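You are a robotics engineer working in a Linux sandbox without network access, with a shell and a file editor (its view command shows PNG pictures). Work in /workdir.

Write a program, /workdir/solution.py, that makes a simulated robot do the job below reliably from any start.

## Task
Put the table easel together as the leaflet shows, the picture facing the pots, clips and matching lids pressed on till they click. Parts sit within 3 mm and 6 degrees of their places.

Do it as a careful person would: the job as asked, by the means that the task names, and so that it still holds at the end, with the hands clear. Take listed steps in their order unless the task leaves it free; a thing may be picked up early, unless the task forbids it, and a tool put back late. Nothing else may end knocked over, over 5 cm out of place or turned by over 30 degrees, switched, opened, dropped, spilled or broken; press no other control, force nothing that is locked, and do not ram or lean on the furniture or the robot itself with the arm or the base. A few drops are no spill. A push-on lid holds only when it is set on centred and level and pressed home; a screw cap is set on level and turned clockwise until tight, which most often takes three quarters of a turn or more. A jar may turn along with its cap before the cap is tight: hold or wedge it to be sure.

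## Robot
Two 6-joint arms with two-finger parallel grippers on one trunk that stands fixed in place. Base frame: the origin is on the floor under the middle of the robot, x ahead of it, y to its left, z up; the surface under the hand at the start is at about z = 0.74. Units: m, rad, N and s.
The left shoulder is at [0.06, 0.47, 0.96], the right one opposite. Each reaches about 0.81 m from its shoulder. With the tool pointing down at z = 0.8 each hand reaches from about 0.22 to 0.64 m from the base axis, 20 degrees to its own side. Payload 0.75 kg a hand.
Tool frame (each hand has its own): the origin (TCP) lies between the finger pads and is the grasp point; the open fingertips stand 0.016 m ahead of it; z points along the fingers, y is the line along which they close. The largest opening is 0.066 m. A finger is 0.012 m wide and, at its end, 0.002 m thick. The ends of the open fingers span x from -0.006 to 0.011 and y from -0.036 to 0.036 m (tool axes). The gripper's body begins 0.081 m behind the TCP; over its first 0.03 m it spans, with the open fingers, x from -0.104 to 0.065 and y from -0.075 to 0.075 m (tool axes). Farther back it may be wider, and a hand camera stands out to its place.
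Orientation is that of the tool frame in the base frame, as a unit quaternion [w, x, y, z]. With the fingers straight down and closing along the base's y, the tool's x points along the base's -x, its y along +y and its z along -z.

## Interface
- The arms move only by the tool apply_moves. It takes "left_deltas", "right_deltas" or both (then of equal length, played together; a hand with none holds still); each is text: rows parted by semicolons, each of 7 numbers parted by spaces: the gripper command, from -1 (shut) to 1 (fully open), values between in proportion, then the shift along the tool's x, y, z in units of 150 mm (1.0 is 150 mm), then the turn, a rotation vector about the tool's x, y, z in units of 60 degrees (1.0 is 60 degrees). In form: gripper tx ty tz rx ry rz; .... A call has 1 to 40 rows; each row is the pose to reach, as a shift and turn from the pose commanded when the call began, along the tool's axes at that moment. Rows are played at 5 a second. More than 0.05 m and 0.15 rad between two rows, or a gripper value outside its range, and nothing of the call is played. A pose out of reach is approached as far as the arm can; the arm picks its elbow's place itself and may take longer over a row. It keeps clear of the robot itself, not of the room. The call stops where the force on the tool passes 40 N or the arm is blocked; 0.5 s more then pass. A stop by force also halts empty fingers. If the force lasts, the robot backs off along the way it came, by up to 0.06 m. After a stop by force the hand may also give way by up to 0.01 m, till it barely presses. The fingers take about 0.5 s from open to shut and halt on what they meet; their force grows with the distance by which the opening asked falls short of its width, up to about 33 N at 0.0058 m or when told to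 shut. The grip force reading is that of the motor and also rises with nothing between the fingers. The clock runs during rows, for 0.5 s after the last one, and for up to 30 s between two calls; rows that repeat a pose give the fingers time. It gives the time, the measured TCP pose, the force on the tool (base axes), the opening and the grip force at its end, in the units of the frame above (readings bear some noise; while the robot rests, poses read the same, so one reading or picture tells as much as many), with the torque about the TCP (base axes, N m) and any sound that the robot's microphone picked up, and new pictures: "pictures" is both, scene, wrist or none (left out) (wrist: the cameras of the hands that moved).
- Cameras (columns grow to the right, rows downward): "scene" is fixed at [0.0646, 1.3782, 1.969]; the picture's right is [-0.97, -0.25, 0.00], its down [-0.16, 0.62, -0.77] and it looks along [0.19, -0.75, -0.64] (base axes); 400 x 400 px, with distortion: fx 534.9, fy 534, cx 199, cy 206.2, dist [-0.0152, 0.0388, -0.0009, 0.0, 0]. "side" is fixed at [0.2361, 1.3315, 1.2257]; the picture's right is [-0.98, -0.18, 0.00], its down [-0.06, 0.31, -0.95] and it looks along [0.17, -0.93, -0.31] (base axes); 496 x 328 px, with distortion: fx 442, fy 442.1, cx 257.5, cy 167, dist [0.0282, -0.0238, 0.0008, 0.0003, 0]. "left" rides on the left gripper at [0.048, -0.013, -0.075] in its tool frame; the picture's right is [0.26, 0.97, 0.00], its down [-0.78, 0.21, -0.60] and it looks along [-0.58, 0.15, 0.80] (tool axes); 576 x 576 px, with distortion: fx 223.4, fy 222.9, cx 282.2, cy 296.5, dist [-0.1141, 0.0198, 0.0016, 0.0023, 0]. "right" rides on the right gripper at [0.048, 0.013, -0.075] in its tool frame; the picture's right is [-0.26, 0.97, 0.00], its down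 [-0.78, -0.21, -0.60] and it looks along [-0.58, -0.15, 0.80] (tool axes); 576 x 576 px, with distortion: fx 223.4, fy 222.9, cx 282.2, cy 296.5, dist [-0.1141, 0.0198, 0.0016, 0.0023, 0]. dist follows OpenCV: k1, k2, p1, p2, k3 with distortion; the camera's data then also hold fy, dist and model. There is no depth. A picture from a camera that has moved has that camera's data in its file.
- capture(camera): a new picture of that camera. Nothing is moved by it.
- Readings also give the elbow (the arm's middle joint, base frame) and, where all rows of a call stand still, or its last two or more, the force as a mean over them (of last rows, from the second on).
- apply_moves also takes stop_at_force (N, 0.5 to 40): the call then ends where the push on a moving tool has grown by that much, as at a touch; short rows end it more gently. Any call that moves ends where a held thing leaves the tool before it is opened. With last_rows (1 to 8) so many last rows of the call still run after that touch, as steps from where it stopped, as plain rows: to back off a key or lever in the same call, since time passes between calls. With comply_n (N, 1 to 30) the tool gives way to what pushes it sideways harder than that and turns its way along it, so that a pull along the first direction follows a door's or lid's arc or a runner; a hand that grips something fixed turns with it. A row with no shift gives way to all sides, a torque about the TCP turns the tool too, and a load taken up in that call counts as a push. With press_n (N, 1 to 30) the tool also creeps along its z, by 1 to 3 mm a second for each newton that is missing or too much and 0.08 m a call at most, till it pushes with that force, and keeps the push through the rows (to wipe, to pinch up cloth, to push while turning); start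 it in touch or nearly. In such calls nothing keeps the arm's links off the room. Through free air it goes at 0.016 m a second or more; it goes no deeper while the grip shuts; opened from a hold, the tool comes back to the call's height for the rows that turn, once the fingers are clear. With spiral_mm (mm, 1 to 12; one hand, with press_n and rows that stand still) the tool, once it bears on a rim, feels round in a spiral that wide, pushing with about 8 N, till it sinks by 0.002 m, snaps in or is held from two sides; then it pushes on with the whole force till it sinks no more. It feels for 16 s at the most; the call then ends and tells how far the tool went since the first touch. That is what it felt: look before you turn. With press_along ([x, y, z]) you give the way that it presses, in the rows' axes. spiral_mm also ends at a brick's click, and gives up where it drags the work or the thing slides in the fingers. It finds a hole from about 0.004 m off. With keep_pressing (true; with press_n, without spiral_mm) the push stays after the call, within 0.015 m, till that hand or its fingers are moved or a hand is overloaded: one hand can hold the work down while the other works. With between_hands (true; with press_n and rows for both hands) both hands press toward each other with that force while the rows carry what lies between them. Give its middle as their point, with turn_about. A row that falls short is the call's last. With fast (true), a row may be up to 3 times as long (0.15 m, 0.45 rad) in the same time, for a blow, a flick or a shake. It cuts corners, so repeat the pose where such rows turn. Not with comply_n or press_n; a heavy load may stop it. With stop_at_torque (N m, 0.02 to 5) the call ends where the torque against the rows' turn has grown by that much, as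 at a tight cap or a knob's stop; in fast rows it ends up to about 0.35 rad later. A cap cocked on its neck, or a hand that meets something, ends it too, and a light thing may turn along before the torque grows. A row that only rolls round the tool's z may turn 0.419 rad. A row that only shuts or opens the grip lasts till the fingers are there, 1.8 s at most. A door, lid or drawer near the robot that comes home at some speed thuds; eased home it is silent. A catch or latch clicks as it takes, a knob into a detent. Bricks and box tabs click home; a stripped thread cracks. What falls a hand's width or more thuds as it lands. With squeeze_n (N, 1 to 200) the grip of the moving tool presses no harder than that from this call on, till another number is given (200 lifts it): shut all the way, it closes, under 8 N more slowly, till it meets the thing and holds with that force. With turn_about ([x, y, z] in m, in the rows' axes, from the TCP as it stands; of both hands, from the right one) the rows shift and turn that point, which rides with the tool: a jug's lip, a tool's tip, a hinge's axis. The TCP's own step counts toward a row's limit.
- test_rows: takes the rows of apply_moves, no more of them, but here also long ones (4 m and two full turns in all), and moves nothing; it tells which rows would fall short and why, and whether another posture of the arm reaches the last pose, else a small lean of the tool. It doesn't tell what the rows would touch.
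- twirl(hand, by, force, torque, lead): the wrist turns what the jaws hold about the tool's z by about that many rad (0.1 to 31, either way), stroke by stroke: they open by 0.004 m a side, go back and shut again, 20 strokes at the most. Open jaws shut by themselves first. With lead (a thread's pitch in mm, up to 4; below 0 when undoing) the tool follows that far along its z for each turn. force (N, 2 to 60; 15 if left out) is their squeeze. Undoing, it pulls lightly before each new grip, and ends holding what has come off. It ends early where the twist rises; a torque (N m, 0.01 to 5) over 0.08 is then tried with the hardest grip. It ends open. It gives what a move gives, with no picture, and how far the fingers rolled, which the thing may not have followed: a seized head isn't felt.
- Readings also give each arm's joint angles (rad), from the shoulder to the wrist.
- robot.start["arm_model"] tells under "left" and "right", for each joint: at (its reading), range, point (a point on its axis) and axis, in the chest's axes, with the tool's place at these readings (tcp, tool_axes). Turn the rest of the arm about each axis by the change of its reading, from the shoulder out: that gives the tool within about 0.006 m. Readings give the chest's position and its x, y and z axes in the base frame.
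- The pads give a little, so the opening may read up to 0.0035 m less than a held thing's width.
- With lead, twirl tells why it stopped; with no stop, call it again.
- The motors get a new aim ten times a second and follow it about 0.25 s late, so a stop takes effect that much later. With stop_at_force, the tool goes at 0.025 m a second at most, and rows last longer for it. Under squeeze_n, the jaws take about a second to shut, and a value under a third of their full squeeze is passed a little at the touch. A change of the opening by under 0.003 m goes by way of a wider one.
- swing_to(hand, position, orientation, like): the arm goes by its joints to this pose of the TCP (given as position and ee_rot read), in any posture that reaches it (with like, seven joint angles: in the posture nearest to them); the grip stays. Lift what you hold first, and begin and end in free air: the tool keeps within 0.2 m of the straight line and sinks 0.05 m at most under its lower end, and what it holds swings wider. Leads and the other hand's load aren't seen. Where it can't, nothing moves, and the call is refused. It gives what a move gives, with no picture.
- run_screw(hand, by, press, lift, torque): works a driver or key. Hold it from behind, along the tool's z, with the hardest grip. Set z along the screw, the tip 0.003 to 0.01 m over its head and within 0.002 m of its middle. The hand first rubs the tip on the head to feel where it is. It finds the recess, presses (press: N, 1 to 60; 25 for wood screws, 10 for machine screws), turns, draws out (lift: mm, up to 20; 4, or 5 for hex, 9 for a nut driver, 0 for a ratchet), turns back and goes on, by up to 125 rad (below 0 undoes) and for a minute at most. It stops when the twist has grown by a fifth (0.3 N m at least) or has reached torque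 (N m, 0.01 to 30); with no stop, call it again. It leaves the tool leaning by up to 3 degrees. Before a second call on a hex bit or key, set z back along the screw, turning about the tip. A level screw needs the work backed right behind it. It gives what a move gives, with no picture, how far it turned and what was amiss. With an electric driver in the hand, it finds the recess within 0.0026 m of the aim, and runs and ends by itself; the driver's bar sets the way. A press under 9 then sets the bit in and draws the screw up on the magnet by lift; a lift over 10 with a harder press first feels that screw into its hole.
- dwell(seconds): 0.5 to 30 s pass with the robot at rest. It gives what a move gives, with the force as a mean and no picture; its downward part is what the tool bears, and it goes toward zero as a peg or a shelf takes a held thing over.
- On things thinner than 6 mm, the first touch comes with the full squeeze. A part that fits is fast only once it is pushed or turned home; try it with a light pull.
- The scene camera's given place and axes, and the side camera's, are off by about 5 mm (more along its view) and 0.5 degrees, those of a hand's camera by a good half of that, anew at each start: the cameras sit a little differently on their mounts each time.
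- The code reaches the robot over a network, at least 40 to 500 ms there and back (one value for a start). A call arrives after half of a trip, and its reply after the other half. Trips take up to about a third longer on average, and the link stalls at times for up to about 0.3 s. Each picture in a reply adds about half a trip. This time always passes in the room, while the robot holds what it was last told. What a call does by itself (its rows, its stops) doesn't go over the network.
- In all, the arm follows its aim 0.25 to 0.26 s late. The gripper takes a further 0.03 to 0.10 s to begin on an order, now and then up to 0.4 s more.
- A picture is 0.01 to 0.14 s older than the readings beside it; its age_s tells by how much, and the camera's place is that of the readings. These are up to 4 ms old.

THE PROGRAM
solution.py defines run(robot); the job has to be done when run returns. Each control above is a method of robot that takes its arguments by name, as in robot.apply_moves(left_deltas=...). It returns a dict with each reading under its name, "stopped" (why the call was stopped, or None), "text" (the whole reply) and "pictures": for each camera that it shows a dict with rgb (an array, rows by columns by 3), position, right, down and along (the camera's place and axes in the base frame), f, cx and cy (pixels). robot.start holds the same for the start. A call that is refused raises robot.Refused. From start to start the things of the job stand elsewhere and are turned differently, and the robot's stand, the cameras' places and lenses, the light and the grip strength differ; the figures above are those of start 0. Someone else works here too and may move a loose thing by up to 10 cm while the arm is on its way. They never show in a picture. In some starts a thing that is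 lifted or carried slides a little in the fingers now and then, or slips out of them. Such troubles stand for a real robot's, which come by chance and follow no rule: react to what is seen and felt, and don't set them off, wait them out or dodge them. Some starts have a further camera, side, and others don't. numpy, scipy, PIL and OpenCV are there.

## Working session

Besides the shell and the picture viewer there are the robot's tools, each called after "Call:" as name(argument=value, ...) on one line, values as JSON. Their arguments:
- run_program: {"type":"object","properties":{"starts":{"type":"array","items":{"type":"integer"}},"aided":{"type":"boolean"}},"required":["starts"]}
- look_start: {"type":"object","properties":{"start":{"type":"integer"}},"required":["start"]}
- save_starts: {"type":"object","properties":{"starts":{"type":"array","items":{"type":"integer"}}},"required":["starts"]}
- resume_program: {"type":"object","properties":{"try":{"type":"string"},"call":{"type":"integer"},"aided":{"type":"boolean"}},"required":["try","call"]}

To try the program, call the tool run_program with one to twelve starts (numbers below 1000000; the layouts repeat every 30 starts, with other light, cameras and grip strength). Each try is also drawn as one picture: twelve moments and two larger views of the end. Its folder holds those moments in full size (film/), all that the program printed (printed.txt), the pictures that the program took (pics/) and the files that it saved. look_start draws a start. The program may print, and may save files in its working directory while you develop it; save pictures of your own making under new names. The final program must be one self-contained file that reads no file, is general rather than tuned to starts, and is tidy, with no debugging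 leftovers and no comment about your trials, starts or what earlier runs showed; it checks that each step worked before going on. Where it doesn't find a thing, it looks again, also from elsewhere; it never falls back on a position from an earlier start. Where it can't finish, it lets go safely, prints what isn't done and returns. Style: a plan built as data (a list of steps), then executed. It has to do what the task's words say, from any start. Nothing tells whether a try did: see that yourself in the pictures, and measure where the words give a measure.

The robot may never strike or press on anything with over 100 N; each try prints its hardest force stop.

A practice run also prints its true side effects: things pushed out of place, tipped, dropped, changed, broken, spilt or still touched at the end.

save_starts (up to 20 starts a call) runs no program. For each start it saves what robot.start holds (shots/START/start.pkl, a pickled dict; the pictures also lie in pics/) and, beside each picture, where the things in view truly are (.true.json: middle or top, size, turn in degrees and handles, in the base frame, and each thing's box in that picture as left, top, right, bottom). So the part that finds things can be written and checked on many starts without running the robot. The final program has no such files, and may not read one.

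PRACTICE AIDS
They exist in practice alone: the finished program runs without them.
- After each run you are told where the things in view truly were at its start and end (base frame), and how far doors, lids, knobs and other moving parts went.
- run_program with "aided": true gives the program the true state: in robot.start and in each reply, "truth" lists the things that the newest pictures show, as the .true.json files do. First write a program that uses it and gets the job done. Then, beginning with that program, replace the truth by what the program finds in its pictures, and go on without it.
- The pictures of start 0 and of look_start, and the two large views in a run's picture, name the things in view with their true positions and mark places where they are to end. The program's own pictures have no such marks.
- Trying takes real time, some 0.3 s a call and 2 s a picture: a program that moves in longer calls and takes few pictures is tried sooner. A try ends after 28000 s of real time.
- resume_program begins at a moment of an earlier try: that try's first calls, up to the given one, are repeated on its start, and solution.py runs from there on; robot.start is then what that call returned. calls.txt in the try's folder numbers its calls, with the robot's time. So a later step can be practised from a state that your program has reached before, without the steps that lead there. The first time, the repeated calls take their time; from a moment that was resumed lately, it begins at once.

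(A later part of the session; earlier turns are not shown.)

```bash
cd /workdir && cat src/g_arm.py src/h_room.py
```

```text
# ---------------------------------------------------------------- an arm

STIFFNESS = np.array([200, 265, 227, 140, 100, 30])  # of the joints (N m per rad)
CALIBRATION_SPREAD = np.r_[np.array([1, 0.7, 0.7, 2.5, 2.5, 2.5]) * DEG, 1e-6, 0.02, 0.02, 0.03, 0.03, 1e-6,
                           spread([6, 6, 3], 0.2), spread(0.5, 0.3)]


class Arm(Chain):
    """An arm with its calibration. Poses are true ones, as far as the calibration knows."""

    def __init__(self, robot, name):
        super().__init__(1 if name == 'left' else -1)
        self.robot, self.name = robot, name
        self.calibration = np.zeros(len(CALIBRATION_SPREAD))
        self.trim = np.eye(4)  # what the last pictures added to the calibration, good for poses nearby
        self.drift = np.zeros(6)  # by how much the last moves missed their goal
        self.opening, self.load, self.grip, self.blue, self.sure = OPEN, None, None, TABLE_BLUE, False
        self.note(robot.start)
        self.command = self.tool(self.q)
        self.given_mount = self.mount = inv(self.tool(self.q)) @ self.given_camera(robot.start['pictures'][name])

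    @staticmethod
    def given_camera(picture):
        return frame(picture['position'], picture['right'], picture['down'], picture['along'])

    def note(self, reply):
        self.q = self.joints(pose(reply[self.name + '_position'], Rotation.from_quat(np.roll(reply[self.name + '_ee_rot'], -1)).as_rotvec()))
        self.width = reply[self.name + '_width']
        self.force = np.array(reply[self.name + '_ft_force'])
        self.text = reply['text']
        return reply

    def bent(self, q, calibration):
        return q + calibration[:6] + calibration[6:12] * self.levers(q)

    def stand(self, calibration):
        return self.trim @ pose(self.shoulder) @ pose(calibration[12:15], calibration[15:18]) @ pose(-self.shoulder)

    def true(self, q, calibration=None):
        calibration = self.calibration if calibration is None else calibration
        return self.stand(calibration) @ self.tool(self.bent(q, calibration))

    def camera(self, q, calibration=None):
        calibration = self.calibration if calibration is None else calibration
        return self.true(q, calibration) @ pose(calibration[18:21], calibration[21:]) @ self.mount

    @property
    def T(self):
        return self.true(self.q)

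    def solve(self, T):
        """The readings at which the tool is truly at T."""
        bent = self.joints(inv(self.stand(self.calibration)) @ T)
        q = bent - self.calibration[:6]
        return q + bent - self.bent(q, self.calibration)

    def ease(self, T):
        """How far within reach and the joints' limits poses are (m; negative beyond), and their joint angles."""
        q = self.solve(T)
        limits = np.minimum(q - LOWEST, HIGHEST - q).min(-1)
        stretch = np.maximum(self.stretch(self.tool(q)), self.stretch(inv(self.stand(self.calibration)) @ T))
        return np.minimum(REACH - stretch, limits * 0.1), q

    def balls(self, q, width=None):
        """Centres and radii of balls that fill the gripper and the forearm."""
        hand = hand_balls(self.width if width is None else width)
        _, forearm, _, tool = self.links(self.bent(q, self.calibration))
        stand = self.stand(self.calibration)
        centres = [apply(stand @ tool, hand[..., :3]), apply(stand @ forearm, np.outer([0, 0.07, 0.13, 0.19, 0.25], Z))]
        return np.concatenate(centres, -2), np.r_[hand.reshape(-1, *hand.shape[-2:])[0, :, 3], np.full(5, 0.042)]

    def swing(self, q):
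        """Goes to joint angles in free air; unlike rows, this does not depend on the pose last commanded."""
        q = q - self.rest_offset(q, 0)
        T = self.tool(q)
        self.note(self.robot.swing_to(hand=self.name, position=T[:3, 3].tolist(), like=np.insert(q, 2, 0).tolist(),
                                      orientation=np.roll(Rotation.from_matrix(T[:3, :3]).as_quat(), 1).tolist()))
        self.command, self.sure = T, True

    def settle(self):
        """In free air, makes sure again of the pose last commanded."""
        if not self.sure:
            self.swing(self.q)

    def play(self, commands, **options):
        """Plays commanded tool poses as rows. Returns why it was stopped, if it was."""
        for first in range(0, len(commands), 40):
            chunk = commands[first:first + 40]
            steps = twist_to(np.eye(4), inv(self.command) @ chunk) / np.repeat([0.15, np.pi / 3], 3)
            rows = ';'.join(' '.join('%.6f' % value for value in [2 * self.opening / OPEN - 1, *step]) for step in steps)
            reply = self.note(self.robot.apply_moves(**{self.name + '_deltas': rows}, **options))
            self.command = self.tool(self.q) if reply['stopped'] else chunk[-1]
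            if reply['stopped']:
                self.sure = False
                return reply['stopped']

    def follow(self, path, tendency=0, lead=0):
        """Goes through joint angles, commanding ahead of each by what the joints will trail."""
        steps = np.diff(np.vstack([self.q, path]), axis=0) * min(len(path), 4) + tendency
        aims = path + lead - self.rest_offset(path, np.clip(steps / 0.003, -1, 1))
        commands, last = [], self.joints(self.command)
        for aim in aims:
            distance, angle = apart(self.tool(last), self.tool(aim))
            commands.extend(np.linspace(last, aim, int(max(distance / 0.047, angle / 0.145)) + 2)[1:])
            last = aim
        return self.play(self.tool(np.array(commands)))

    def between(self, start, end, step=0.04):
        """Joint angles evenly from start (left out) to end, with the tool moving about a step each time."""
        poses = self.tool(np.linspace(start, end, 9))
        distance, angle = apart(poses[:-1], poses[1:])
        return np.linspace(start, end, int(max(8 * distance.max(), 2.5 * angle.max(), 0.2 * abs(end - start).max()) / step) + 2)[1:]

    def line(self, T, step=0.02):
        """Moves the tool straight to a pose."""
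        twist = twist_to(self.T, T)
        count = int(max(norm(twist[:3]), norm(twist[3:]) * 0.2) / step) + 1
        return self.follow(self.solve(nudge(self.T, np.outer(np.arange(1, count + 1) / count, twist))))

    def close_in(self, T, step=0.008):
        """Like `line`, for moves that go on in one direction: each makes up for what the earlier ones missed by."""
        stopped = self.line(nudge(T, -self.drift), step)
        self.drift = np.clip(self.drift + 0.7 * twist_to(T, self.T), -spread(5, 1), spread(5, 1))
        return stopped

    def press(self, poses, way, forces):
        """Goes through poses at which something may be in the way, pushing along a direction with a force (N) at each.

        The command leads by what that force bends each joint, so that the tool does not push sideways as well."""
        poses = nudge(np.array(poses), -self.drift)
        path = self.solve(poses)
        pinch = lambda q: apply(self.true(q), PINCH[None])[..., 0, :]
        levers = (pinch(path[-1] + 1e-6 * np.eye(6)) - pinch(path[-1])) @ way * 1e6
        return self.follow(path, self.solve(shifted(poses, way * 0.003)) - path, np.outer(forces, levers / STIFFNESS))

    def fingers(self, opening, **options):
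        self.opening = min(opening, OPEN)
        return self.play(self.tool(self.q - self.rest_offset(self.q, 0))[None], **options)

    def look(self, other):
        picture = self.robot.capture(camera=self.name)['pictures'][self.name]
        self.q = self.joints(self.given_camera(picture) @ inv(self.given_mount))
        view = View(picture)
        view.arm, view.q, view.hands = self, self.q, [(arm, arm.q, arm.width) for arm in (self, other)]
        return self.place(view)

    def place(self, view):
        """Gives a picture of this arm's its pose as now calibrated, and masks out this hand and the other arm."""
        view.T, view.blue, view.free[:] = self.camera(view.q), self.blue, 1
        view.free[int(0.84 * view.size[1]):] = 0
        for (arm, q, width), sign in itertools.product(view.hands, (-1, 1)):
            for part in finger(sign, width):
                view.hide(apply(arm.true(q), part))
        other, q, width = view.hands[1]
        centres, radii = other.balls(q, width)
        view.hide_balls(centres[radii > 0], radii[radii > 0])
        return view

    def find_blue(self, views):
        """Learns how this camera shows the table: as the bluer half of what lies in the middle."""
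        rgb = np.vstack([view.colours(GRID[40:120:2, 50:270:2])[0] for view in views]).astype(float)
        blueness = (rgb[:, 2] - rgb[:, 0]) / (rgb.sum(1) + 30)
        self.blue = np.median(rgb[blueness >= np.median(blueness)], 0)

    def find_camera(self, views):
        """Corrects the camera's place on the hand from where its pictures show the open fingertips."""
        shifts = []
        for view in views:
            bare = copy.copy(view)
            bare.T, bare.free = self.mount, np.ones_like(view.free)
            tips = match([bare], [(FINGERTIPS, np.eye(4))], spread(3.5, 0.01))
            shifts.append(Sighting(bare, FINGERTIPS, tips, spread(3.5, 0.01)).T[:3, 3])
        self.mount = shifted(self.mount, -np.median(shifts, 0))


# ---------------------------------------------------------------- moving among the things

MARGIN = 0.022  # kept from all things while travelling
BACK = 0.06  # how far from a thing the hand begins to reach for it


def aimed(place, heading, lean, roll):
    """A tool pose that leans from straight down toward a heading (degrees)."""
    return pose(place) @ spin(Z, heading * DEG) @ spin(Y, np.pi - lean * DEG) @ spin(Z, roll * DEG)


class Room:
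    """The two arms and the things on the table, and ways for an arm to get about without touching any."""

    def __init__(self, robot):
        self.robot, self.arms, self.things = robot, [Arm(robot, 'right'), Arm(robot, 'left')], []
        self.unknown = []

    def other(self, arm):
        return self.arms[arm is self.arms[0]]

    def all(self, *kinds):
        return [thing for thing in self.things if thing.kind in kinds]

    def solids(self, *without):
        return [TABLE_TOP, *TRUNK, *self.unknown, *[solid for thing in self.things if thing not in without for solid in thing.boxes()]]

    def space(self, arm, q, solids, width=None):
        """For joint angles, how far the arm and its load stay from the solids and from the other arm."""
        centres, radii = arm.balls(q, width)
        others, other_radii = self.other(arm).balls(self.other(arm).q)
        if arm.load:
            centres = np.concatenate([centres, apply(arm.true(q) @ arm.load.relative, arm.load.kind.skin)], 1)
            radii = np.r_[radii, np.zeros(len(arm.load.kind.skin))]
        least = clearance(centres, radii, solids)
        near = norm(centres - others.mean(0), axis=2).min(1) < 0.45
        gaps = cdist(centres[near, ::2].reshape(-1, 3), others[::2]) - other_radii[::2]
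        least[near] = np.minimum(least[near], (gaps.min(1).reshape(-1, len(radii[::2])) - radii[::2]).min(1, initial=1) - 0.02)
        return least

    def route(self, arm, goal):
        """Joint angles to pass through on a short, free way to the goal; None if none is found."""
        ends, solids = np.array([arm.q, goal]), self.solids(arm.load)
        tools, space = arm.true(ends), self.space(arm, ends, solids)
        tilt = lambda q: np.arccos(np.clip((arm.true(q) @ arm.load.relative)[:, 2, 2], -1, 1))

        def free(q):
            away = norm(arm.true(q)[:, None, :3, 3] - tools[:, :3, 3], axis=2)
            roomy = self.space(arm, q, solids) >= np.minimum(MARGIN, (space - np.maximum(0.15 * space, MM) + 0.2 * away).min(1))
            return roomy & (tilt(q) < tilt(ends).max() + 20 * DEG) if arm.load and arm.load.kind in POTS.values() else roomy

        for count in (0, 40, 120, 300):
            share = RANDOM.uniform(-0.4, 1.4, (count, 1)).clip(0, 1)
            vias = np.concatenate([arm.true(ends[0] + share * (ends[1] - ends[0])), nudge(tools[0], share * twist_to(*tools))]) if count else tools[:0]
            scatter = RANDOM.normal(size=(len(vias), 6)) * spread(count / 3, count / 15) * RANDOM.random((len(vias), 1))
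            scatter[:, 2] = RANDOM.uniform(0.01, 0.25, len(vias))
            scatter[:, :3] -= vias[:, :3, 2] * RANDOM.uniform(-0.08, 0.08, (len(vias), 1)).clip(0)
            ease, q = arm.ease(nudge(vias, scatter)) if count else (np.zeros(0), ends[:0])
            nodes = np.vstack([ends, q[ease > 0][free(q[ease > 0])]]) if (ease > 0).any() else ends
            costs = cdist(*[nodes * [0.5, 0.5, 0.4, 0.25, 0.3, 0.25]] * 2) + 0.05
            checked = set()
            while len(checked) < 10 + count:
                lengths, previous = dijkstra(costs, indices=1, return_predecessors=True)
                if lengths[0] == np.inf:
                    break
                chain = [0]
                while chain[-1] != 1:
                    chain.append(previous[chain[-1]])
                for i, j in set(zip(chain, chain[1:])) - checked:
                    checked.add((i, j))
                    if not free(arm.between(nodes[i], nodes[j], 0.015)).all():
                        costs[i, j] = costs[j, i] = np.inf
                        break
                else:
                    return nodes[chain]

    def travel(self, arm, goal, nodes=None):
        """Goes to joint angles by a free way."""
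        arm.trim, arm.drift = np.eye(4), np.zeros(6)
        arm.settle()
        nodes = self.route(arm, goal) if nodes is None else nodes
        if nodes is None:
            raise Trouble(f'the {arm.name} arm finds no free way')
        legs = [np.vstack([arm.between(start, end), end]) for start, end in zip(nodes, nodes[1:])]
        stopped = arm.follow(np.vstack(legs)[:-1])
        if stopped or abs(arm.q - goal).max() > 0.1:
            raise Trouble(f'the {arm.name} arm was held up: {stopped}')

    def viewpoints(self, arm, points, ranges, without=(), liking=lambda directions: 0):
        """Joint angles from which the arm's camera shows these points well, best first."""
        middle = points.mean(0)
        azimuth, elevation, distance = [a.ravel() for a in np.meshgrid(np.arange(0, 360, 15) * DEG, np.arange(15, 90, 14) * DEG, ranges)]
        sights = spin(Z, azimuth) @ spin(Y, np.pi / 2 + elevation)
        eyes = middle - sights[:, :3, 2] * distance[:, None]
        cameras = shifted(sights, eyes)[:, None] @ spin(Z, np.arange(0, 360, 20) * DEG) @ spin(X, -28 * DEG)
        ease, q = arm.ease(cameras @ inv(arm.mount))
        usable = np.nonzero(ease > 0.005)
        space = np.full(ease.shape, -1.0)
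        space[usable] = self.space(arm, q[usable], self.solids(arm.load), OPEN)
        merits = np.where(space > MARGIN, np.minimum(space, 0.035) * 5 + np.minimum(ease, 0.03) * 3 - 0.06 * abs(q - arm.q).max(-1), -9)
        centres, radii = self.other(arm).balls(self.other(arm).q)
        found = []
        for k in np.flatnonzero(merits.max(1) > -9):
            rays = points - eyes[k]
            along = np.clip((centres - eyes[k]) @ rays.T / dot(rays, rays), 0, 1)
            hidden = (norm(centres[:, None] - eyes[k] - along[..., None] * rays, axis=2) < radii[:, None] + 3 * MM).any(0)
            for shape, T in blockers_of(thing for thing in self.things if thing not in without):
                local = apply(inv(T), np.vstack([eyes[k], points]))
                hidden |= shape.hides(local[0], local[1:])
            merit = merits[k].max() + 1.5 * (1 - hidden.mean()) - 0.5 * np.log(distance[k]) + liking(-sights[k, :3, 2])
            found.append((merit, k, q[k, merits[k].argmax()]))
        return [q for *_, q in sorted(found, reverse=True)]

    def visit(self, arm, choices):
        """Goes to the first of some joint angles that can be got to; False if none can."""
        for q in choices[:4]:
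            nodes = self.route(arm, q)
            if nodes is not None:
                self.travel(arm, q, nodes)
                return True
        return False

    def holds(self, arm, kind, T, rise, solids, grips=slice(None), askew=False):
        """How much room and reach (m; none if negative) each grip leaves for a thing at T, under each of its variants.

        The hand comes or goes open along its fingers, and shut along `rise`."""
        count = len(kind.variants if askew else kind.symmetries)
        tools = (T @ kind.variants[:count])[:, None] @ kind.grips[grips]
        ease, q = arm.ease(np.array([tools, tools @ pose(-Z * BACK / 2), tools @ pose(-Z * BACK), shifted(tools, rise)]))
        merits = np.minimum(ease.min(0) / 2, 0.012)
        merits[len(kind.symmetries):, kind.widths[grips] > 0.01] = -1
        own = [] if kind is BASE else Thing(kind, T).boxes()
        for k in range(4):
            usable = np.nonzero(merits > 0)
            if len(usable[0]):
                centres, radii = arm.balls(q[k][usable], kind.widths[grips][usable[1]] + kind.gapes[usable[0]])
                space = np.minimum(clearance(centres, radii, solids, 0.015), 3 * clearance(centres, radii, own[:9 * (k < 3)], 0.005))
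                merits[usable] = np.minimum(merits[usable], space - MM)
        return merits
```

```bash
cd /workdir && cat src/i_scene.py src/j_plan.py
```

```text
# ---------------------------------------------------------------- knowing where things are

SWEEP = [((0.55, -0.42, 1.04), 10, 20, 0), ((0.52, -0.22, 1.0), 100, 25, -30), ((0.5, -0.16, 1.06), 10, 25, 0),
         ((0.42, -0.05, 1.0), 45, 25, 75), ((0.33, -0.08, 1.06), 10, 5, 0), ((0.3, -0.06, 0.99), 10, 38, -70),
         ((0.36, -0.24, 0.99), 60, 40, 10), ((0.33, -0.45, 1.06), 0, 5, 0)]
UNSEEN = [box(200, 1100, -800, 800, 0, 915), box(690, 1100, -500, 500, 0, 1005)]
INVENTORY = [[BASE, LEAFLET, SIDE, SIDE], [BLOCK, PICTURE], [RAIL, RAIL, REST, *POTS.values(), *LIDS.values(), CLIP, CLIP]]
FIXTURES = (LEAFLET, BLOCK, REST)


class Scene(Room):
    """The room as the hand cameras show it."""

    def look(self, arm):
        return arm.look(self.other(arm))

    def blockers(self, *without):
        return blockers_of(thing for thing in self.things if thing not in without)

    def on_table(self, points):
        i, j = np.moveaxis(np.clip(np.rint((points - GRID[0, 0])[..., :2] / CELL).astype(int), 0, np.subtract(self.table.shape, 1)), -1, 0)
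        return self.table[i, j]

    def overview(self, arm, number):
        place, heading, lean, roll = SWEEP[number]
        return arm.solve(aimed(np.multiply(place, [1, -arm.side, 1]), -arm.side * heading, lean, -arm.side * roll))

    def park(self, arm):
        if abs(arm.q - self.overview(arm, -1)).max() > 0.1:
            self.travel(arm, self.overview(arm, -1))

    def sweep(self):
        """Pictures of the whole table from both hands, which end parked."""
        views = []
        self.park(self.arms[1])
        for arm in self.arms:
            for q in [self.overview(arm, number) for number in range(len(SWEEP))]:
                if self.space(arm, q[None], self.solids(arm.load))[0] > MARGIN and self.visit(arm, [q]):
                    views.append(self.look(arm))
        return views

    def glance(self, places):
        """Pictures of some places from whichever hand gets a good view, each from a side chosen by chance."""
        views = []
        for place in places:
            arm, side = self.arms[int(place[1] + RANDOM.normal() * 0.08 > 0)], unit(RANDOM.normal(size=3) * [1, 1, 0] + Z * 1.5)
            self.park(self.other(arm))
            points = place + np.insert(circle(0, 0, 0.04, 8), 2, 0.02, axis=1)
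            if not arm.load and self.visit(arm, self.viewpoints(arm, points, [0.22, 0.3], liking=lambda sight: sight @ side)):
                views.append(self.look(arm))
        return views

    def survey(self):
        """Calibrates the arms and finds everything."""
        self.unknown = UNSEEN
        for arm in self.arms:
            arm.swing(self.overview(arm, -1))
        views = self.sweep()
        for arm in self.arms:
            own = [view for view in views if view.arm is arm]
            arm.find_camera(own)
            arm.find_blue(own)
        for _ in range(3):
            if self.calibrate([view.arm.place(view) for view in views]):
                break
            views += self.glance([(x, y, TABLE) for x in (0.4, 0.55) for y in (-0.12, 0, 0.12)])
        else:
            raise Trouble('the base was not found')
        self.table = Evidence(views).table()
        self.read_rings(views)
        self.take_stock(views)
        self.unknown = []

    def calibrate(self, views):
        """Finds the base, and fits both arms to how their pictures show it. False if too few do."""
        def sightings(T, sd):
            found = [Sighting(view, BASE, match([view], [(BASE, T)], sd) @ T, sd) for view in views]
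            return [sighting.weigh(spread(0.7, 0.12)) for sighting in found if sighting.quality > 0.78 and sighting.count > 60]

        def misfits(x):
            calibration = dict(zip(self.arms, x.reshape(-1)[6:].reshape(2, -1)))
            return [seen.misfit(seen.view.arm.camera(seen.view.q, calibration[seen.view.arm]), nudge(T, x[0])) for seen in good]

        for _, guess in Evidence(views, area=Evidence(views).table()).guesses(BASE)[:3]:
            good, T = max([(sightings(T, spread([25, 25, 12], 3.5)), T) for T in ways_round(BASE, guess)], key=lambda found: len(found[0]))
            if min(sum(seen.view.arm is arm for seen in good) for arm in self.arms) >= 3:
                for again in (True, False):
                    x = adjust(np.r_[spread([50, 50, 0.01], [0.01, 0.01, 10]), CALIBRATION_SPREAD, CALIBRATION_SPREAD].reshape(-1, 6), misfits)
                    T = nudge(T, x[0])
                    for arm, calibration in zip(self.arms, x[1:].reshape(2, -1)):
                        arm.calibration = calibration
                    views = [view.arm.place(view) for view in views]
                    good = sightings(T, spread(3, 0.6)) if again else good
                self.base = Thing(BASE, T)
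                self.things = [self.base]
                return True
        return False

    def read_rings(self, views):
        """Which colour the ring round each well has."""
        ring = lambda x: np.insert(circle(x, -67.5, 25), 2, 20, axis=1) * MM
        agreement = lambda order: sum(painted(views, colour, self.base.T, ring(x), Z) for colour, x in zip(order, WELLS))
        self.wells = dict(zip(max(itertools.permutations(PAINTS), key=agreement), WELLS))

    def confirm(self, thing, views, sd):
        """Whether the pictures show a thing about where it is thought to be; if so, its pose is brought up to date."""
        blockers = self.blockers(thing)
        views = clearest(views, thing.kind, thing.T, blockers)
        T, quality, _ = locate(views, thing.kind, thing.T, sd, blockers) if views else (thing.T, 0, 0)
        if quality > 0.55:
            thing.T = T
        return quality > 0.55

    def take_stock(self, views):
        """Checks all loose things against the pictures and searches for those that are missing, if need be from elsewhere."""
        doubtful = [thing for thing in self.things if thing.carrier is None and not self.confirm(thing, views, spread(3, 1.5))]
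        self.things = [thing for thing in self.things if thing not in doubtful]
        for attempt in range(4):
            missing = []
            for kinds in INVENTORY:
                evidence = Evidence(views, self.things, self.table)
                for number, kind in enumerate(kinds):
                    if len(self.all(kind)) <= kinds[:number].count(kind):
                        found = evidence.find(kind)
                        if found and kind is BASE:
                            self.base.T, found = found.T, self.base
                        (self.things if found else missing).append(found or kind)
            if not set(missing) - set(FIXTURES if attempt else ()):
                return
            self.unknown = UNSEEN if set(missing) & {LEAFLET, SIDE, PICTURE} else []
            views = views[-16:] + self.glance(self.hiding_places(views, doubtful))
            self.unknown = []
        print('not found:', ', '.join(kind.name for kind in missing))

    def hiding_places(self, views, doubtful, count=5):
        """Where things were lost, and where the pictures show the least of the bare table."""
        gaps = cv2.blur((1 - Evidence(views, self.things, self.table).of('blue', 0)) * self.table, (9, 9))
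        for thing in self.things:
            gaps[distances(GRID + Z * 0.005, thing.boxes()[0]) < 0.012] = 0
        gaps *= np.min([norm(GRID - arm.shoulder, axis=2) for arm in self.arms], 0) < 0.76
        places = [apply(thing.T, thing.kind.shape.middle)[0] * [1, 1, 0] + Z * TABLE for thing in doubtful[:2]]
        while len(places) < count:
            places.append(GRID.reshape(-1, 3)[(gaps * RANDOM.uniform(0.5, 1, gaps.shape)).argmax()])
            gaps[norm(GRID - places[-1], axis=2) < 0.08] = 0
        return sorted(places, key=lambda place: place[1])


# ---------------------------------------------------------------- the leaflet's steps

@dataclass(eq=False)
class Step:
    """One part to be fitted. Poses are in the base's frame, points in the part's."""
    name: str
    kind: Kind
    place: np.ndarray  # where the part ends
    depth: float  # how far it goes in, along its own z
    joints: list  # the points at which it meets what bears it (mm)
    force: float  # what presses it home (N)
    on: tuple = ()  # the steps whose parts bear it; the base if none
    entry: np.ndarray = None  # where it is set down, if it then settles into its place by itself
    hook: float = 0  # if it has no chamfer to guide it: where along its x the edge lies that is slid in first
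    part: Thing = None

    def __post_init__(self):
        self.entry = self.place if self.entry is None else self.entry
        self.joints = np.array(self.joints) * MM


def at(x, y, z, lean=0):
    return pose(np.array([x, y, z]) * MM, -X * lean * DEG)


def leaflet_steps(wells):
    """The plan, for wells whose rings have these colours."""
    sides = [Step(f'{hand} side', SIDE, at(x, 28.9, 7), 0.013, [(0, -13, 0), (0, 40, 0)], 6, hook=0.0045)
             for hand, x in (('left', -90), ('right', 90))]
    rails = [Step(f'{level} rail', RAIL, place, 0.022, [(-90, 0, 0), (90, 0, 0)], 10, on=sides)
             for level, place in (('top', at(0, 59.35, 137.8)), ('lower', at(0, -13.65, 21.7)))]
    picture = Step('picture', PICTURE, at(0, -0.6, 44.6, 15), 0.012, [(-90, 0, 0), (90, 0, 0)], 0, on=sides, entry=at(0, -2.2, 44.2, 7))
    clips = [Step(f'{hand} clip', CLIP, picture.place @ at(x, 0, 127), 0.021, [(-15, 0, 0), (15, 0, 0)], 20, on=[picture])
             for hand, x in (('left', -60.15), ('right', 60.15))]
    pots = [Step(f'{colour} pot', POTS[colour], at(x, -67.5, 8), 0.012, [(0, 0, 0)], 0) for colour, x in wells.items()]
    lids = [Step(f'{colour} lid', LIDS[colour], pot.place @ at(0, 0, 35.2), 0.009, [(0, 0, 0)], 20, on=[pot], hook=-0.0185)
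            for colour, pot in zip(wells, pots)]
    return [*sides, *rails, picture, *clips, *pots, *lids]


def way_out(thing):
    """How a thing is lifted clear of whatever it stands in."""
    return Z * (0.04 if thing.kind in (SIDE, PICTURE, RAIL) else 0.03)


def way_in(step, T):
    """From a part's place to where it hovers."""
    return T[:3, 2] * (step.depth + HOVER)


HOVER = 0.016


# ---------------------------------------------------------------- where the base should stand

class Sites:
    """Poses of the base on a lattice, with the ways between them and how well each suits the steps to come."""

    def __init__(self, scene, steps):
        self.scene, self.steps, base = scene, steps, scene.base.T
        near = lambda here, low, high: here + 0.02 * np.arange(min(0, int((low - here) / 0.02)), max(0, int((high - here) / 0.02)) + 1)
        x, y, turn = np.meshgrid(near(base[0, 3], 0.3, 0.66), near(base[1, 3], -0.22, 0.22), np.arange(36) * 10 * DEG, indexing='ij')
        self.shape = x.shape
        self.poses = pose(np.c_[x.ravel(), y.ravel(), np.full(x.size, TABLE)], np.outer(turn + yaw_of(base), Z))
        self.here = np.argmin(np.add(*apart(self.poses, base)))
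        self.loose = [thing for thing in scene.things if thing.carrier is None and thing.kind not in (BASE, SIDE, PICTURE, *FIXTURES)]
        self.gaps = np.array([self.gap(thing) for thing in self.loose]).reshape(-1, x.size)
        fixed = [self.gap(thing) for thing in scene.things if thing.carrier is None and thing not in [scene.base, *self.loose]]
        corners = apply(self.poses, np.insert(rectangle(-110, 110, -85, 85), 2, 0, axis=1) * MM)
        self.room = np.where(scene.on_table(corners).all(1), np.min(fixed, 0, initial=0.05), -1)
        self.costs, self.previous = self.ways()

    def gap(self, thing):
        points = apply(thing.T, thing.kind.skin if thing.kind is not LEAFLET else thing.kind.skin[thing.kind.skin[:, 2] < 0.1])
        points = np.unique(np.round(points * [1, 1, 0] / 0.004), axis=0) * 0.004 + Z * (TABLE + 0.01)
        return np.concatenate([distances(apply(inv(poses), points), (BASE.boxes[0][0], BASE.boxes[0][1] + Z, 0)).min(1)
                               for poses in np.array_split(self.poses, 12)])

    def spare_reach(self, arm, tools):
        """For each pose of the base, by how much the arm reaches the handiest of some tool poses in the base's frame."""
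        wrists = np.unique(np.round(apply(tools, -Z[None] * HAND).reshape(-1, 3) / 0.012), axis=0) * 0.012
        return REACH - cdist(apply(inv(self.poses), arm.shoulder[None])[:, 0], wrists).min(1, initial=9)

    def ways(self):
        """What it costs to slide the base to each pose, in moves, and from where it comes."""
        held = np.max([self.spare_reach(arm, BASE.grips) for arm in self.scene.arms], 0) > 0.02
        usable = (self.room > min(0.012, self.room[self.here] - MM)) & held
        usable[self.here] = True
        number, crowded = np.arange(len(self.poses)).reshape(self.shape), self.gaps < np.minimum(0.012, self.gaps[:, [self.here]] - MM)
        edges = []
        for move in set(itertools.product((-1, 0, 1), repeat=3)) - {(0, 0, 0)}:
            inner = tuple(slice(max(0, -step), size - max(0, step)) for step, size in zip(move[:2], self.shape))
            start, end = number[inner].ravel(), np.roll(number, np.negative(move), (0, 1, 2))[inner].ravel()
            start, end = start[usable[start] & usable[end]], end[usable[start] & usable[end]]
            cost = norm(np.multiply(move, (0.04, 0.04, 0.05))) * (1 + 2 * np.exp(-self.room[end] / 0.015))
            edges.append((cost + 0.5 * (crowded[:, end] & ~crowded[:, start]).sum(0) + 0.5 * (start == self.here), start, end))
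        cost, start, end = (np.concatenate(column) for column in zip(*edges))
        return dijkstra(csr_matrix((cost, (start, end)), (number.size,) * 2), indices=self.here, return_predecessors=True)

    def built(self, base, count):
        """The solids of the easel, standing at a pose, when so many of the steps to come are done."""
        done = [(thing.kind, thing.relative) for thing in self.scene.things if thing.carrier is self.scene.base]
        parts = [(BASE, np.eye(4)), *done, *[(step.kind, step.place) for step in self.steps[:count]]]
        return [solid for kind, T in parts for solid in Thing(kind, base @ T).boxes()]

    def best(self):
        """The way, as poses, to where the base suits the steps best for the least trouble."""
        scene, costs = self.scene, self.costs.copy()
        fixtures = [TABLE_TOP, *TRUNK, *[solid for thing in scene.all(*FIXTURES) for solid in thing.boxes()]]
        takes = {(arm, kind): np.any([scene.holds(arm, kind, thing.T, way_out(thing), fixtures, kind.fitting).max(0) > 0
                                      for thing in scene.all(kind) if thing.carrier is None], 0)
                 for arm in scene.arms for kind in {step.kind for step in self.steps}}
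        for count, step in enumerate(self.steps):
            kind = step.kind
            tools = (step.entry @ kind.symmetries[::1 + kind.round])[:, None] @ kind.grips[kind.fitting]
            hands = hand_balls(np.broadcast_to(kind.widths[kind.fitting] + 2 * PLAY, tools.shape[:2]).ravel())
            solids = [shifted_solid for shifted_solid in self.built(np.eye(4), count)] + [box(-900, 900, -900, 900, -99, 0)]
            roomy = clearance(apply(tools.reshape(-1, 4, 4), hands[..., :3]), hands[0, :, 3], solids).reshape(tools.shape[:2]) > 0.004
            tools = shifted(tools, way_in(step, step.entry))
            strain = lambda arm, grips: 3 * np.exp(np.minimum(-self.spare_reach(arm, tools[roomy & grips]) / 0.012, 5))
            detour = 4 if kind in (SIDE, PICTURE) else 0.8
            costs += np.min([[strain(arm, takes[arm, kind]), strain(arm, True) + detour] for arm in scene.arms], (0, 1))
        tried = []
        for _ in range(8):
            site = costs.argmin()
            if costs[site] == np.inf:
                break
            penalty = self.awkwardness(self.poses[site], takes)
            tried.append((costs[site] + penalty, site))
            costs[np.add(*np.multiply(apart(self.poses, self.poses[site]), [[1], [0.12]])) < 0.03] = np.inf
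            if min(tried)[0] < costs.min() + 0.2:
                break
        way = [min(tried)[1]]
        self.total = min(tried)[0], len(tried)  # DEV
        while way[0] != self.here:
            way.insert(0, self.previous[way[0]])
        return self.poses[way]

    def awkwardness(self, base, takes):
        """What a close look at the arms' postures and at what stands around adds to a pose's cost."""
        scene, total = self.scene, 0
        for count, step in enumerate(self.steps):
            if not step.kind.round:
                later = [*FIXTURES, *{SIDE, PICTURE} & {later.kind for later in self.steps[count + 1:]}]
                solids = [TABLE_TOP, *TRUNK, *self.built(base, count)]
                solids += [solid for thing in scene.all(*later) if thing.carrier is None for solid in thing.boxes()]
                T = base @ step.entry
                merits = {arm: scene.holds(arm, step.kind, T, way_in(step, T), solids, step.kind.fitting).max(0) for arm in scene.arms}
                direct = max(merits[arm][takes[arm, step.kind]].max(initial=-1) for arm in scene.arms)
                anyhow = max(merits[arm].max() for arm in scene.arms)
                total += 20 if anyhow <= 0 else (4 if step.kind in (SIDE, PICTURE) else 0.5) if direct <= 0 else np.exp(-direct / 0.002)
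        return total
```

```bash
cd /workdir && cat src/k_hand.py src/k_insert.py src/l_job.py; cat feas2.py an2.py
```

```text
# ---------------------------------------------------------------- taking and leaving things

IN_HAND = spread([2.5, 0.5, 2.5], [1, 3, 1])  # how unsure a held thing's pose is, about the pinch and in the tool's axes


class Lost(Trouble):
    """A thing is not where it was thought to be."""


class Hands(Scene):
    """Taking things, seeing how they lie in the hand, and setting them down."""

    def takes(self, arm, thing, grips=slice(None)):
        return self.holds(arm, thing.kind, thing.T, way_out(thing), self.solids(thing), grips)

    def approach(self, arm, T):
        """Brings the tool to a pose from wherever it is; the other arm makes way if it has to."""
        arm.trim = np.eye(4)
        goal = arm.solve(T)
        if self.space(arm, arm.between(arm.q, goal), []).min() < 0.035 or not self.visit(arm, [goal]):
            self.park(self.other(arm))
            self.travel(arm, goal)

    def grasp(self, arm, thing, number):
        """Takes hold of a thing by one of its kind's grips, looking at it on the way."""
        grip, width = thing.kind.grips[number], thing.kind.widths[number]
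        arm.opening = min(width + 2 * PLAY, OPEN)
        self.approach(arm, thing.T @ grip @ pose(-Z * BACK))
        for back, sd in ((BACK / 2, spread(5, 2.5)), (0, spread(2, 1))):
            planned = thing.T @ grip
            if not self.confirm(thing, [self.look(arm)], sd):
                raise Lost(f'the {thing.kind.name} is not in its place')
            if apart(planned, thing.T @ grip)[0] > 0.012:
                raise Trouble(f'the {thing.kind.name} has moved')
            arm.close_in(thing.T @ grip @ pose(-Z * back), 0.012)
        arm.fingers(0)
        if abs(arm.width - width + 0.0015) > 0.003:
            raise Lost(f'the {thing.kind.name} is not between the fingers')
        at_pinch = pose(-PINCH) @ inv(arm.T) @ thing.T @ grip @ pose(PINCH)
        thing.carrier, arm.load, arm.grip = arm, thing, number
        thing.relative = pose(PINCH) @ nudge(np.eye(4), twist_to(np.eye(4), at_pinch) * [1, 0, 1, 0, 1, 0]) @ pose(-PINCH) @ inv(grip)

    def check_grip(self, arm):
        thing = arm.load
        if arm.width < thing.kind.widths[arm.grip] - 0.004:
            thing.ride(None)
            arm.load = None
            raise Lost(f'the {thing.kind.name} has slipped out')

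    def lift(self, arm, by):
        arm.line(shifted(arm.T, by), 0.012)
        self.check_grip(arm)

    def release(self, arm, carrier=None):
        """Opens the fingers and draws the hand back along them."""
        thing, arm.load = arm.load, None
        thing.ride(carrier)
        arm.fingers(thing.kind.widths[arm.grip] + 2 * PLAY)
        self.retreat(arm)

    def retreat(self, arm):
        arm.line(arm.T @ pose(-Z * BACK), 0.015)

    def compare(self, views, bearers=(), sd=spread(3, 1)):
        """Fits the base, some parts on it, what the hands hold and the arms' trims to pictures of one moment.

        Returns how well each thing fitted, from 0 to 1."""
        fixed, held = [self.base, *bearers], [view.arm.load for view in views if view.arm.load]
        sight = lambda view, thing, T, sd: (thing, Sighting(view, thing.kind, T, sd, self.blockers(thing)))
        seen = []
        for view in views:
            motion = match([view], [(thing.kind, thing.T) for thing in fixed], sd, self.blockers(*fixed))
            seen += [sight(view, thing, motion @ thing.T, spread(1.5, 1)) for thing in fixed]
        self.reconcile(views, seen, [self.base], sd)
        for thing in [*bearers, *held]:
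            pivot, slack = (thing.carrier.T @ pose(PINCH), IN_HAND) if thing in held else (thing.T, SEATED)
            thing.T = match(views, [(thing.kind, thing.T)], slack, self.blockers(thing), pivot) @ thing.T
        seen = [sight(view, thing, thing.T, spread(1, 0.7)) for view in views for thing in [*fixed, *held]]
        self.reconcile(views, seen, [*fixed, *held], sd / 3)
        return {thing: np.average([0] + [s.quality for t, s in seen if t is thing], weights=[3] + [s.count for t, s in seen if t is thing])
                for thing in [*fixed, *held]}

    def reconcile(self, views, seen, things, sd):
        """Moves the things and trims the arms so that they agree with the sightings."""
        arms = list({view.arm: None for view in views})
        seen = [(thing, sighting.weigh(spread(0.15, 0.05))) for thing, sighting in seen if sighting.quality > 0.45]
        pivots = [arm.T for arm in arms] + [t.carrier.T @ pose(PINCH) if t.carrier in self.arms else t.T for t in things]
        spreads = [spread(1.5, 0.4)] * len(arms)
        spreads += [sd * [1, 1, 0.01, 0.01, 0.01, 1] if t is self.base else IN_HAND if t.carrier in self.arms else SEATED for t in things]
        cameras, poses = {view: view.T for view in views}, {thing: thing.T for thing in self.things}

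        def motions(x):
            own = dict(zip([*arms, *things], np.array(pivots) @ pose(x[:, :3], x[:, 3:]) @ inv(np.array(pivots))))
            return lambda body: own.get(getattr(body, 'carrier', None), np.eye(4)) @ own.get(body, np.eye(4))

        def misfits(x):
            moved = motions(x)
            return [sighting.misfit(moved(sighting.view.arm) @ cameras[sighting.view], moved(thing) @ poses[thing]) for thing, sighting in seen]

        moved = motions(adjust(spreads, misfits))
        for arm in arms:
            arm.trim = moved(arm) @ arm.trim
        for thing in things:
            thing.T = moved(thing) @ poses[thing]
        for view in views:
            view.arm.place(view)


SEATED = spread(1, 1.5)


# ---------------------------------------------------------------- setting a part in

HOOKING = [(3, -5, 5, 0), (0, -5, 5, 1.5), (0, -3, 5, 2.5), (0, -1, 5, 2.5), (0, 1, 5, 2.5), (0, 3, 5, 2.5), (0, 5, 5, 2.5), (0, 6.5, 5, 2.5),
           (-2, 5.5, 4.5, 3), (-4, 3.5, 3, 3), (-6, 1.5, 1.5, 3), (-8, 0, 0, 3)]
LOWERING = [(3, 0, 0, 0), (1, 0, 0, 0.5), (-1, 0, 0, 1), (-3, 0, 0, 1.5), (-5, 0, 0, 2), (-7, 0, 0, 2.5)]
# Rows of: height over the rim (mm), slide (mm), tilt (degrees) and push (N).


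class Insertion:
    """One hand sets the part that it holds into its place, while the other hand's camera watches."""

    def __init__(self, job, arm, step, entry):
        self.job, self.arm, self.observer, self.step, self.entry = job, arm, job.other(arm), step, entry
        self.part, self.bearers, self.turn = arm.load, [bearer.part for bearer in step.on], np.eye(4)

    def tool(self, height, slide=0, tilt=0):
        """The tool's pose with the part at a height over its place, slid (mm) and tilted (degrees) about its hooking edge."""
        edge = self.turn @ pose(X * self.step.hook)
        motion = edge @ pose((slide * MM, 0, height)) @ spin(Y, np.sign(self.step.hook) * tilt * DEG) @ inv(edge)
        return self.job.base.T @ self.entry @ motion @ inv(self.part.relative)

    def miss(self):
        """From where the part's joints belong to where they are."""
        return apply(inv(self.job.base.T @ self.entry) @ self.part.T, self.step.joints) - self.step.joints

    def height(self):
        return self.miss()[:, 2].mean()

    def look(self, label=''):
        self.job.check_grip(self.arm)
        quality = self.job.compare([self.job.look(self.arm), self.job.look(self.observer)], self.bearers)
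        print('   ', label, (self.miss() / MM).round(1).tolist(), (twist_to(self.entry, inv(self.job.base.T) @ self.part.T)[3:] / DEG).round(1), self.arm.force, np.round(list(quality.values()), 2))  # DEV
        return quality

    def watch(self):
        """Brings the other hand's camera to where it shows the joints from another side than this hand's does."""
        joints = apply(self.job.base.T @ self.entry, self.step.joints + Z * (self.step.depth + 0.004))
        own = unit(self.arm.camera(self.arm.q)[:3, 3] - joints.mean(0))
        points = (joints[:, None] + RANDOM.normal(size=(12, 3)).clip(-1, 1) * [0.015, 0.015, 0.004]).reshape(-1, 3)
        ranges = np.array([0.13, 0.17, 0.22, 0.28]) + norm(np.ptp(joints, axis=0)) / 4
        self.observer.opening = OPEN
        self.job.visit(self.observer, self.job.viewpoints(self.observer, points, ranges, [self.part], lambda sight: -0.6 * abs(sight @ own)))

    def press(self, poses, forces):
        return self.arm.press(poses, -(self.job.base.T @ self.entry)[:3, 2], forces)

    def enter(self):
        """Lowers the part from where it hovers until it is some way in. False if it has landed on the rim."""
        arm, depth, rows = self.arm, self.step.depth, HOOKING if self.step.hook else LOWERING
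        for height in (0.012, 0.006):
            arm.close_in(self.tool(depth + height, *rows[0][1:3]))
        self.look('near')
        self.press([self.tool(depth + height * MM, slide, tilt) for height, slide, tilt, _ in rows], [row[3] for row in rows])
        self.look('in')
        return self.miss()[:, 2].max() < depth - 0.002

    def run(self):
        arm, step = self.arm, self.step
        self.job.approach(arm, self.tool(step.depth + HOVER))
        self.watch()
        self.job.ck('hover')  # DEV
        self.look('hover')
        for attempt in range(5):
            if self.enter():
                break
            arm.line(shifted(arm.T, way_in(step, self.job.base.T @ self.entry) / (step.depth + HOVER) * 0.02), 0.008)
            self.turn = self.turn @ spin(Z, np.pi)
            self.look('up')
        else:
            raise Trouble(f'the {step.name} does not go in')
        heights = np.linspace(self.height(), 0, int(max(self.height(), 0) / 0.003) + 2)
        self.press([self.tool(height) for height in heights], np.full(len(heights), 3))
        self.look('down')
        for force in np.arange(5, step.force + 1, 5):
            self.press([self.tool(self.height())] * 2, [force - 2, force])
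            self.look('push %d' % force)
        self.press([self.tool(self.height())], [0])
        self.job.release(arm, self.job.base)
        step.part = self.part
        self.bearers.append(self.part)
        self.job.compare([self.job.look(self.arm), self.job.look(self.observer)], self.bearers)
        print('    left', (self.miss() / MM).round(1).tolist(), (twist_to(step.place, self.part.relative) / spread(1, 1)).round(1))  # DEV


# ---------------------------------------------------------------- the job

def between_poses(poses, count):
    """A smooth way along some poses."""
    track = np.c_[poses[:, :2, 3], np.unwrap(yaw_of(poses))]
    fine = np.array([np.interp(np.linspace(0, len(poses) - 1, count), np.arange(len(poses)), column) for column in track.T]).T
    mirrored = np.vstack([2 * fine[0] - fine[:0:-1], fine, 2 * fine[-1] - fine[-2::-1]])
    x, y, yaw = gaussian_filter1d(mirrored, 0.7 * count / len(poses), axis=0)[count - 1:2 * count - 1].T
    return pose(np.c_[x, y, np.full(count, TABLE)], np.outer(yaw, Z))


class Job(Hands):
    """Carries the plan out."""

    def slide_base(self, way):
        """Pinches the base and slides it as far along a way as one grip allows."""
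        way, solids, options = between_poses(way, 2 * len(way) - 1), self.solids(self.base), []
        for arm in self.arms:
            merits = np.array([self.holds(arm, BASE, T, Z * 0, solids)[0] for T in way])
            worst = np.minimum.accumulate(merits)
            worth = (worst > 0.002).sum(0) + np.where(worst > 0.002, worst, 1).min(0) * 100 * (worst[0] > 0.002) + 3 * -BASE.grips[:, 2, 2]
            number = worth.argmax()
            options.append((worth[number], arm.side, arm, number, (worst[:, number] > 0.002).sum()))
        _, _, arm, number, count = max(options)
        if count < 2:
            raise Trouble('no hand can slide the base')
        self.park(self.other(arm))
        self.grasp(arm, self.base, number)
        arm.follow(arm.solve(way[1:count] @ inv(self.base.relative)))
        self.release(arm)
        self.base.T = pose(np.r_[self.base.T[:2, 3], TABLE], Z * yaw_of(self.base.T))
        if self.compare([self.look(arm)], sd=spread(8, 5))[self.base] < 0.6:
            raise Lost('the base is not where it was slid to')

    def choose(self, step):
        """The arm, part and grip with which a step is best done, and under which symmetries it is taken and set in."""
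        kind, T, options = step.kind, self.base.T @ step.entry, []
        pinches = apply(kind.grips, PINCH[None])[:, 0] - kind.shape.middle
        effort = (0.04 * norm(pinches[:, :2], axis=1) + 0.02 * pinches[:, 2] + 0.002 * (1 + kind.grips[:, 2, 2]))[kind.fitting]
        for thing, arm in itertools.product([thing for thing in self.all(kind) if thing.carrier is None], self.arms):
            takes = self.takes(arm, thing, kind.fitting)
            if takes.max() > 0:
                gives = self.holds(arm, kind, T, way_in(step, T), self.solids(thing), kind.fitting)
                room = np.minimum(takes.max(0), gives.max(0))
                worth = np.where(room > 0, -0.005 * np.exp(-room / 0.004) - effort, -1)
                number = worth.argmax()
                options.append((worth[number], len(options), arm, thing, number, takes[:, number].argmax(), gives[:, number].argmax()))
        return max(options)[2:] if options and max(options)[0] > -1 else None

    def fit(self, step):
        arm, thing, number, taken, given = self.choose(step)
        thing.T = thing.T @ step.kind.symmetries[taken]
        self.grasp(arm, thing, number)
        self.lift(arm, way_out(thing))
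        Insertion(self, arm, step, step.entry @ step.kind.symmetries[given]).run()
from dev import *
import sys,time
for s in range(30):
    S=restore(f'scenes/{s}.pkl',cls=Job); out=[]
    for th in S.things:
        k=th.kind
        if k in (BASE,*FIXTURES): continue
        m=np.array([S.holds(a,k,th.T,way_out(th),S.solids(th),askew=True) for a in S.arms]); n=len(k.symmetries)
        plain=m[:,:n].max()
        if plain<.002: out.append('%s(%.2f,%.2f,%d) %s'%(k.name,*th.T[:2,3],yaw_of(th.T)/DEG,[round(max(x,-.001)*1e3,1) for x in [plain,*[m[:,n+2*n*i:n+2*n*(i+1)].max() for i in range((m.shape[1]-n)//(2*n))]]]))
    if out: print(s,*out)
from dev import *
import sys,glob
j=restore(glob.glob('runs/'+sys.argv[1]+'*')[0],cls=Job); st=fresh_steps(j)[int(sys.argv[2])]; k=st.kind; T=j.base.T@st.entry
np.set_printoptions(linewidth=220,suppress=True)
P=apply(k.grips,PINCH[None])[:,0]; lean=np.arctan2(k.grips[:,0,2]+k.grips[:,1,2],-k.grips[:,2,2])/DEG
def show(m):
    out={}
    for s,g in zip(*np.nonzero(m>0)): out.setdefault((int(s) if not k.round else 0,tuple((P[g]/MM).round().astype(int).tolist()),round(k.widths[g]*1e3),g%2),set()).add(int(round(lean[g])))
    for key,v in out.items(): print('      ',key[0],key[1],key[2],'flip',key[3],min(v),'..',max(v))
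for th in [t for t in j.all(k) if t.carrier is None]:
    for a in j.arms:
        print(a.name,'take',th.T[:3,3].round(2),round(yaw_of(th.T)/DEG)); show(j.takes(a,th))
for a in j.arms: print(a.name,'give'); show(j.holds(a,k,T,way_in(st,T),j.solids(),k.fitting))
```

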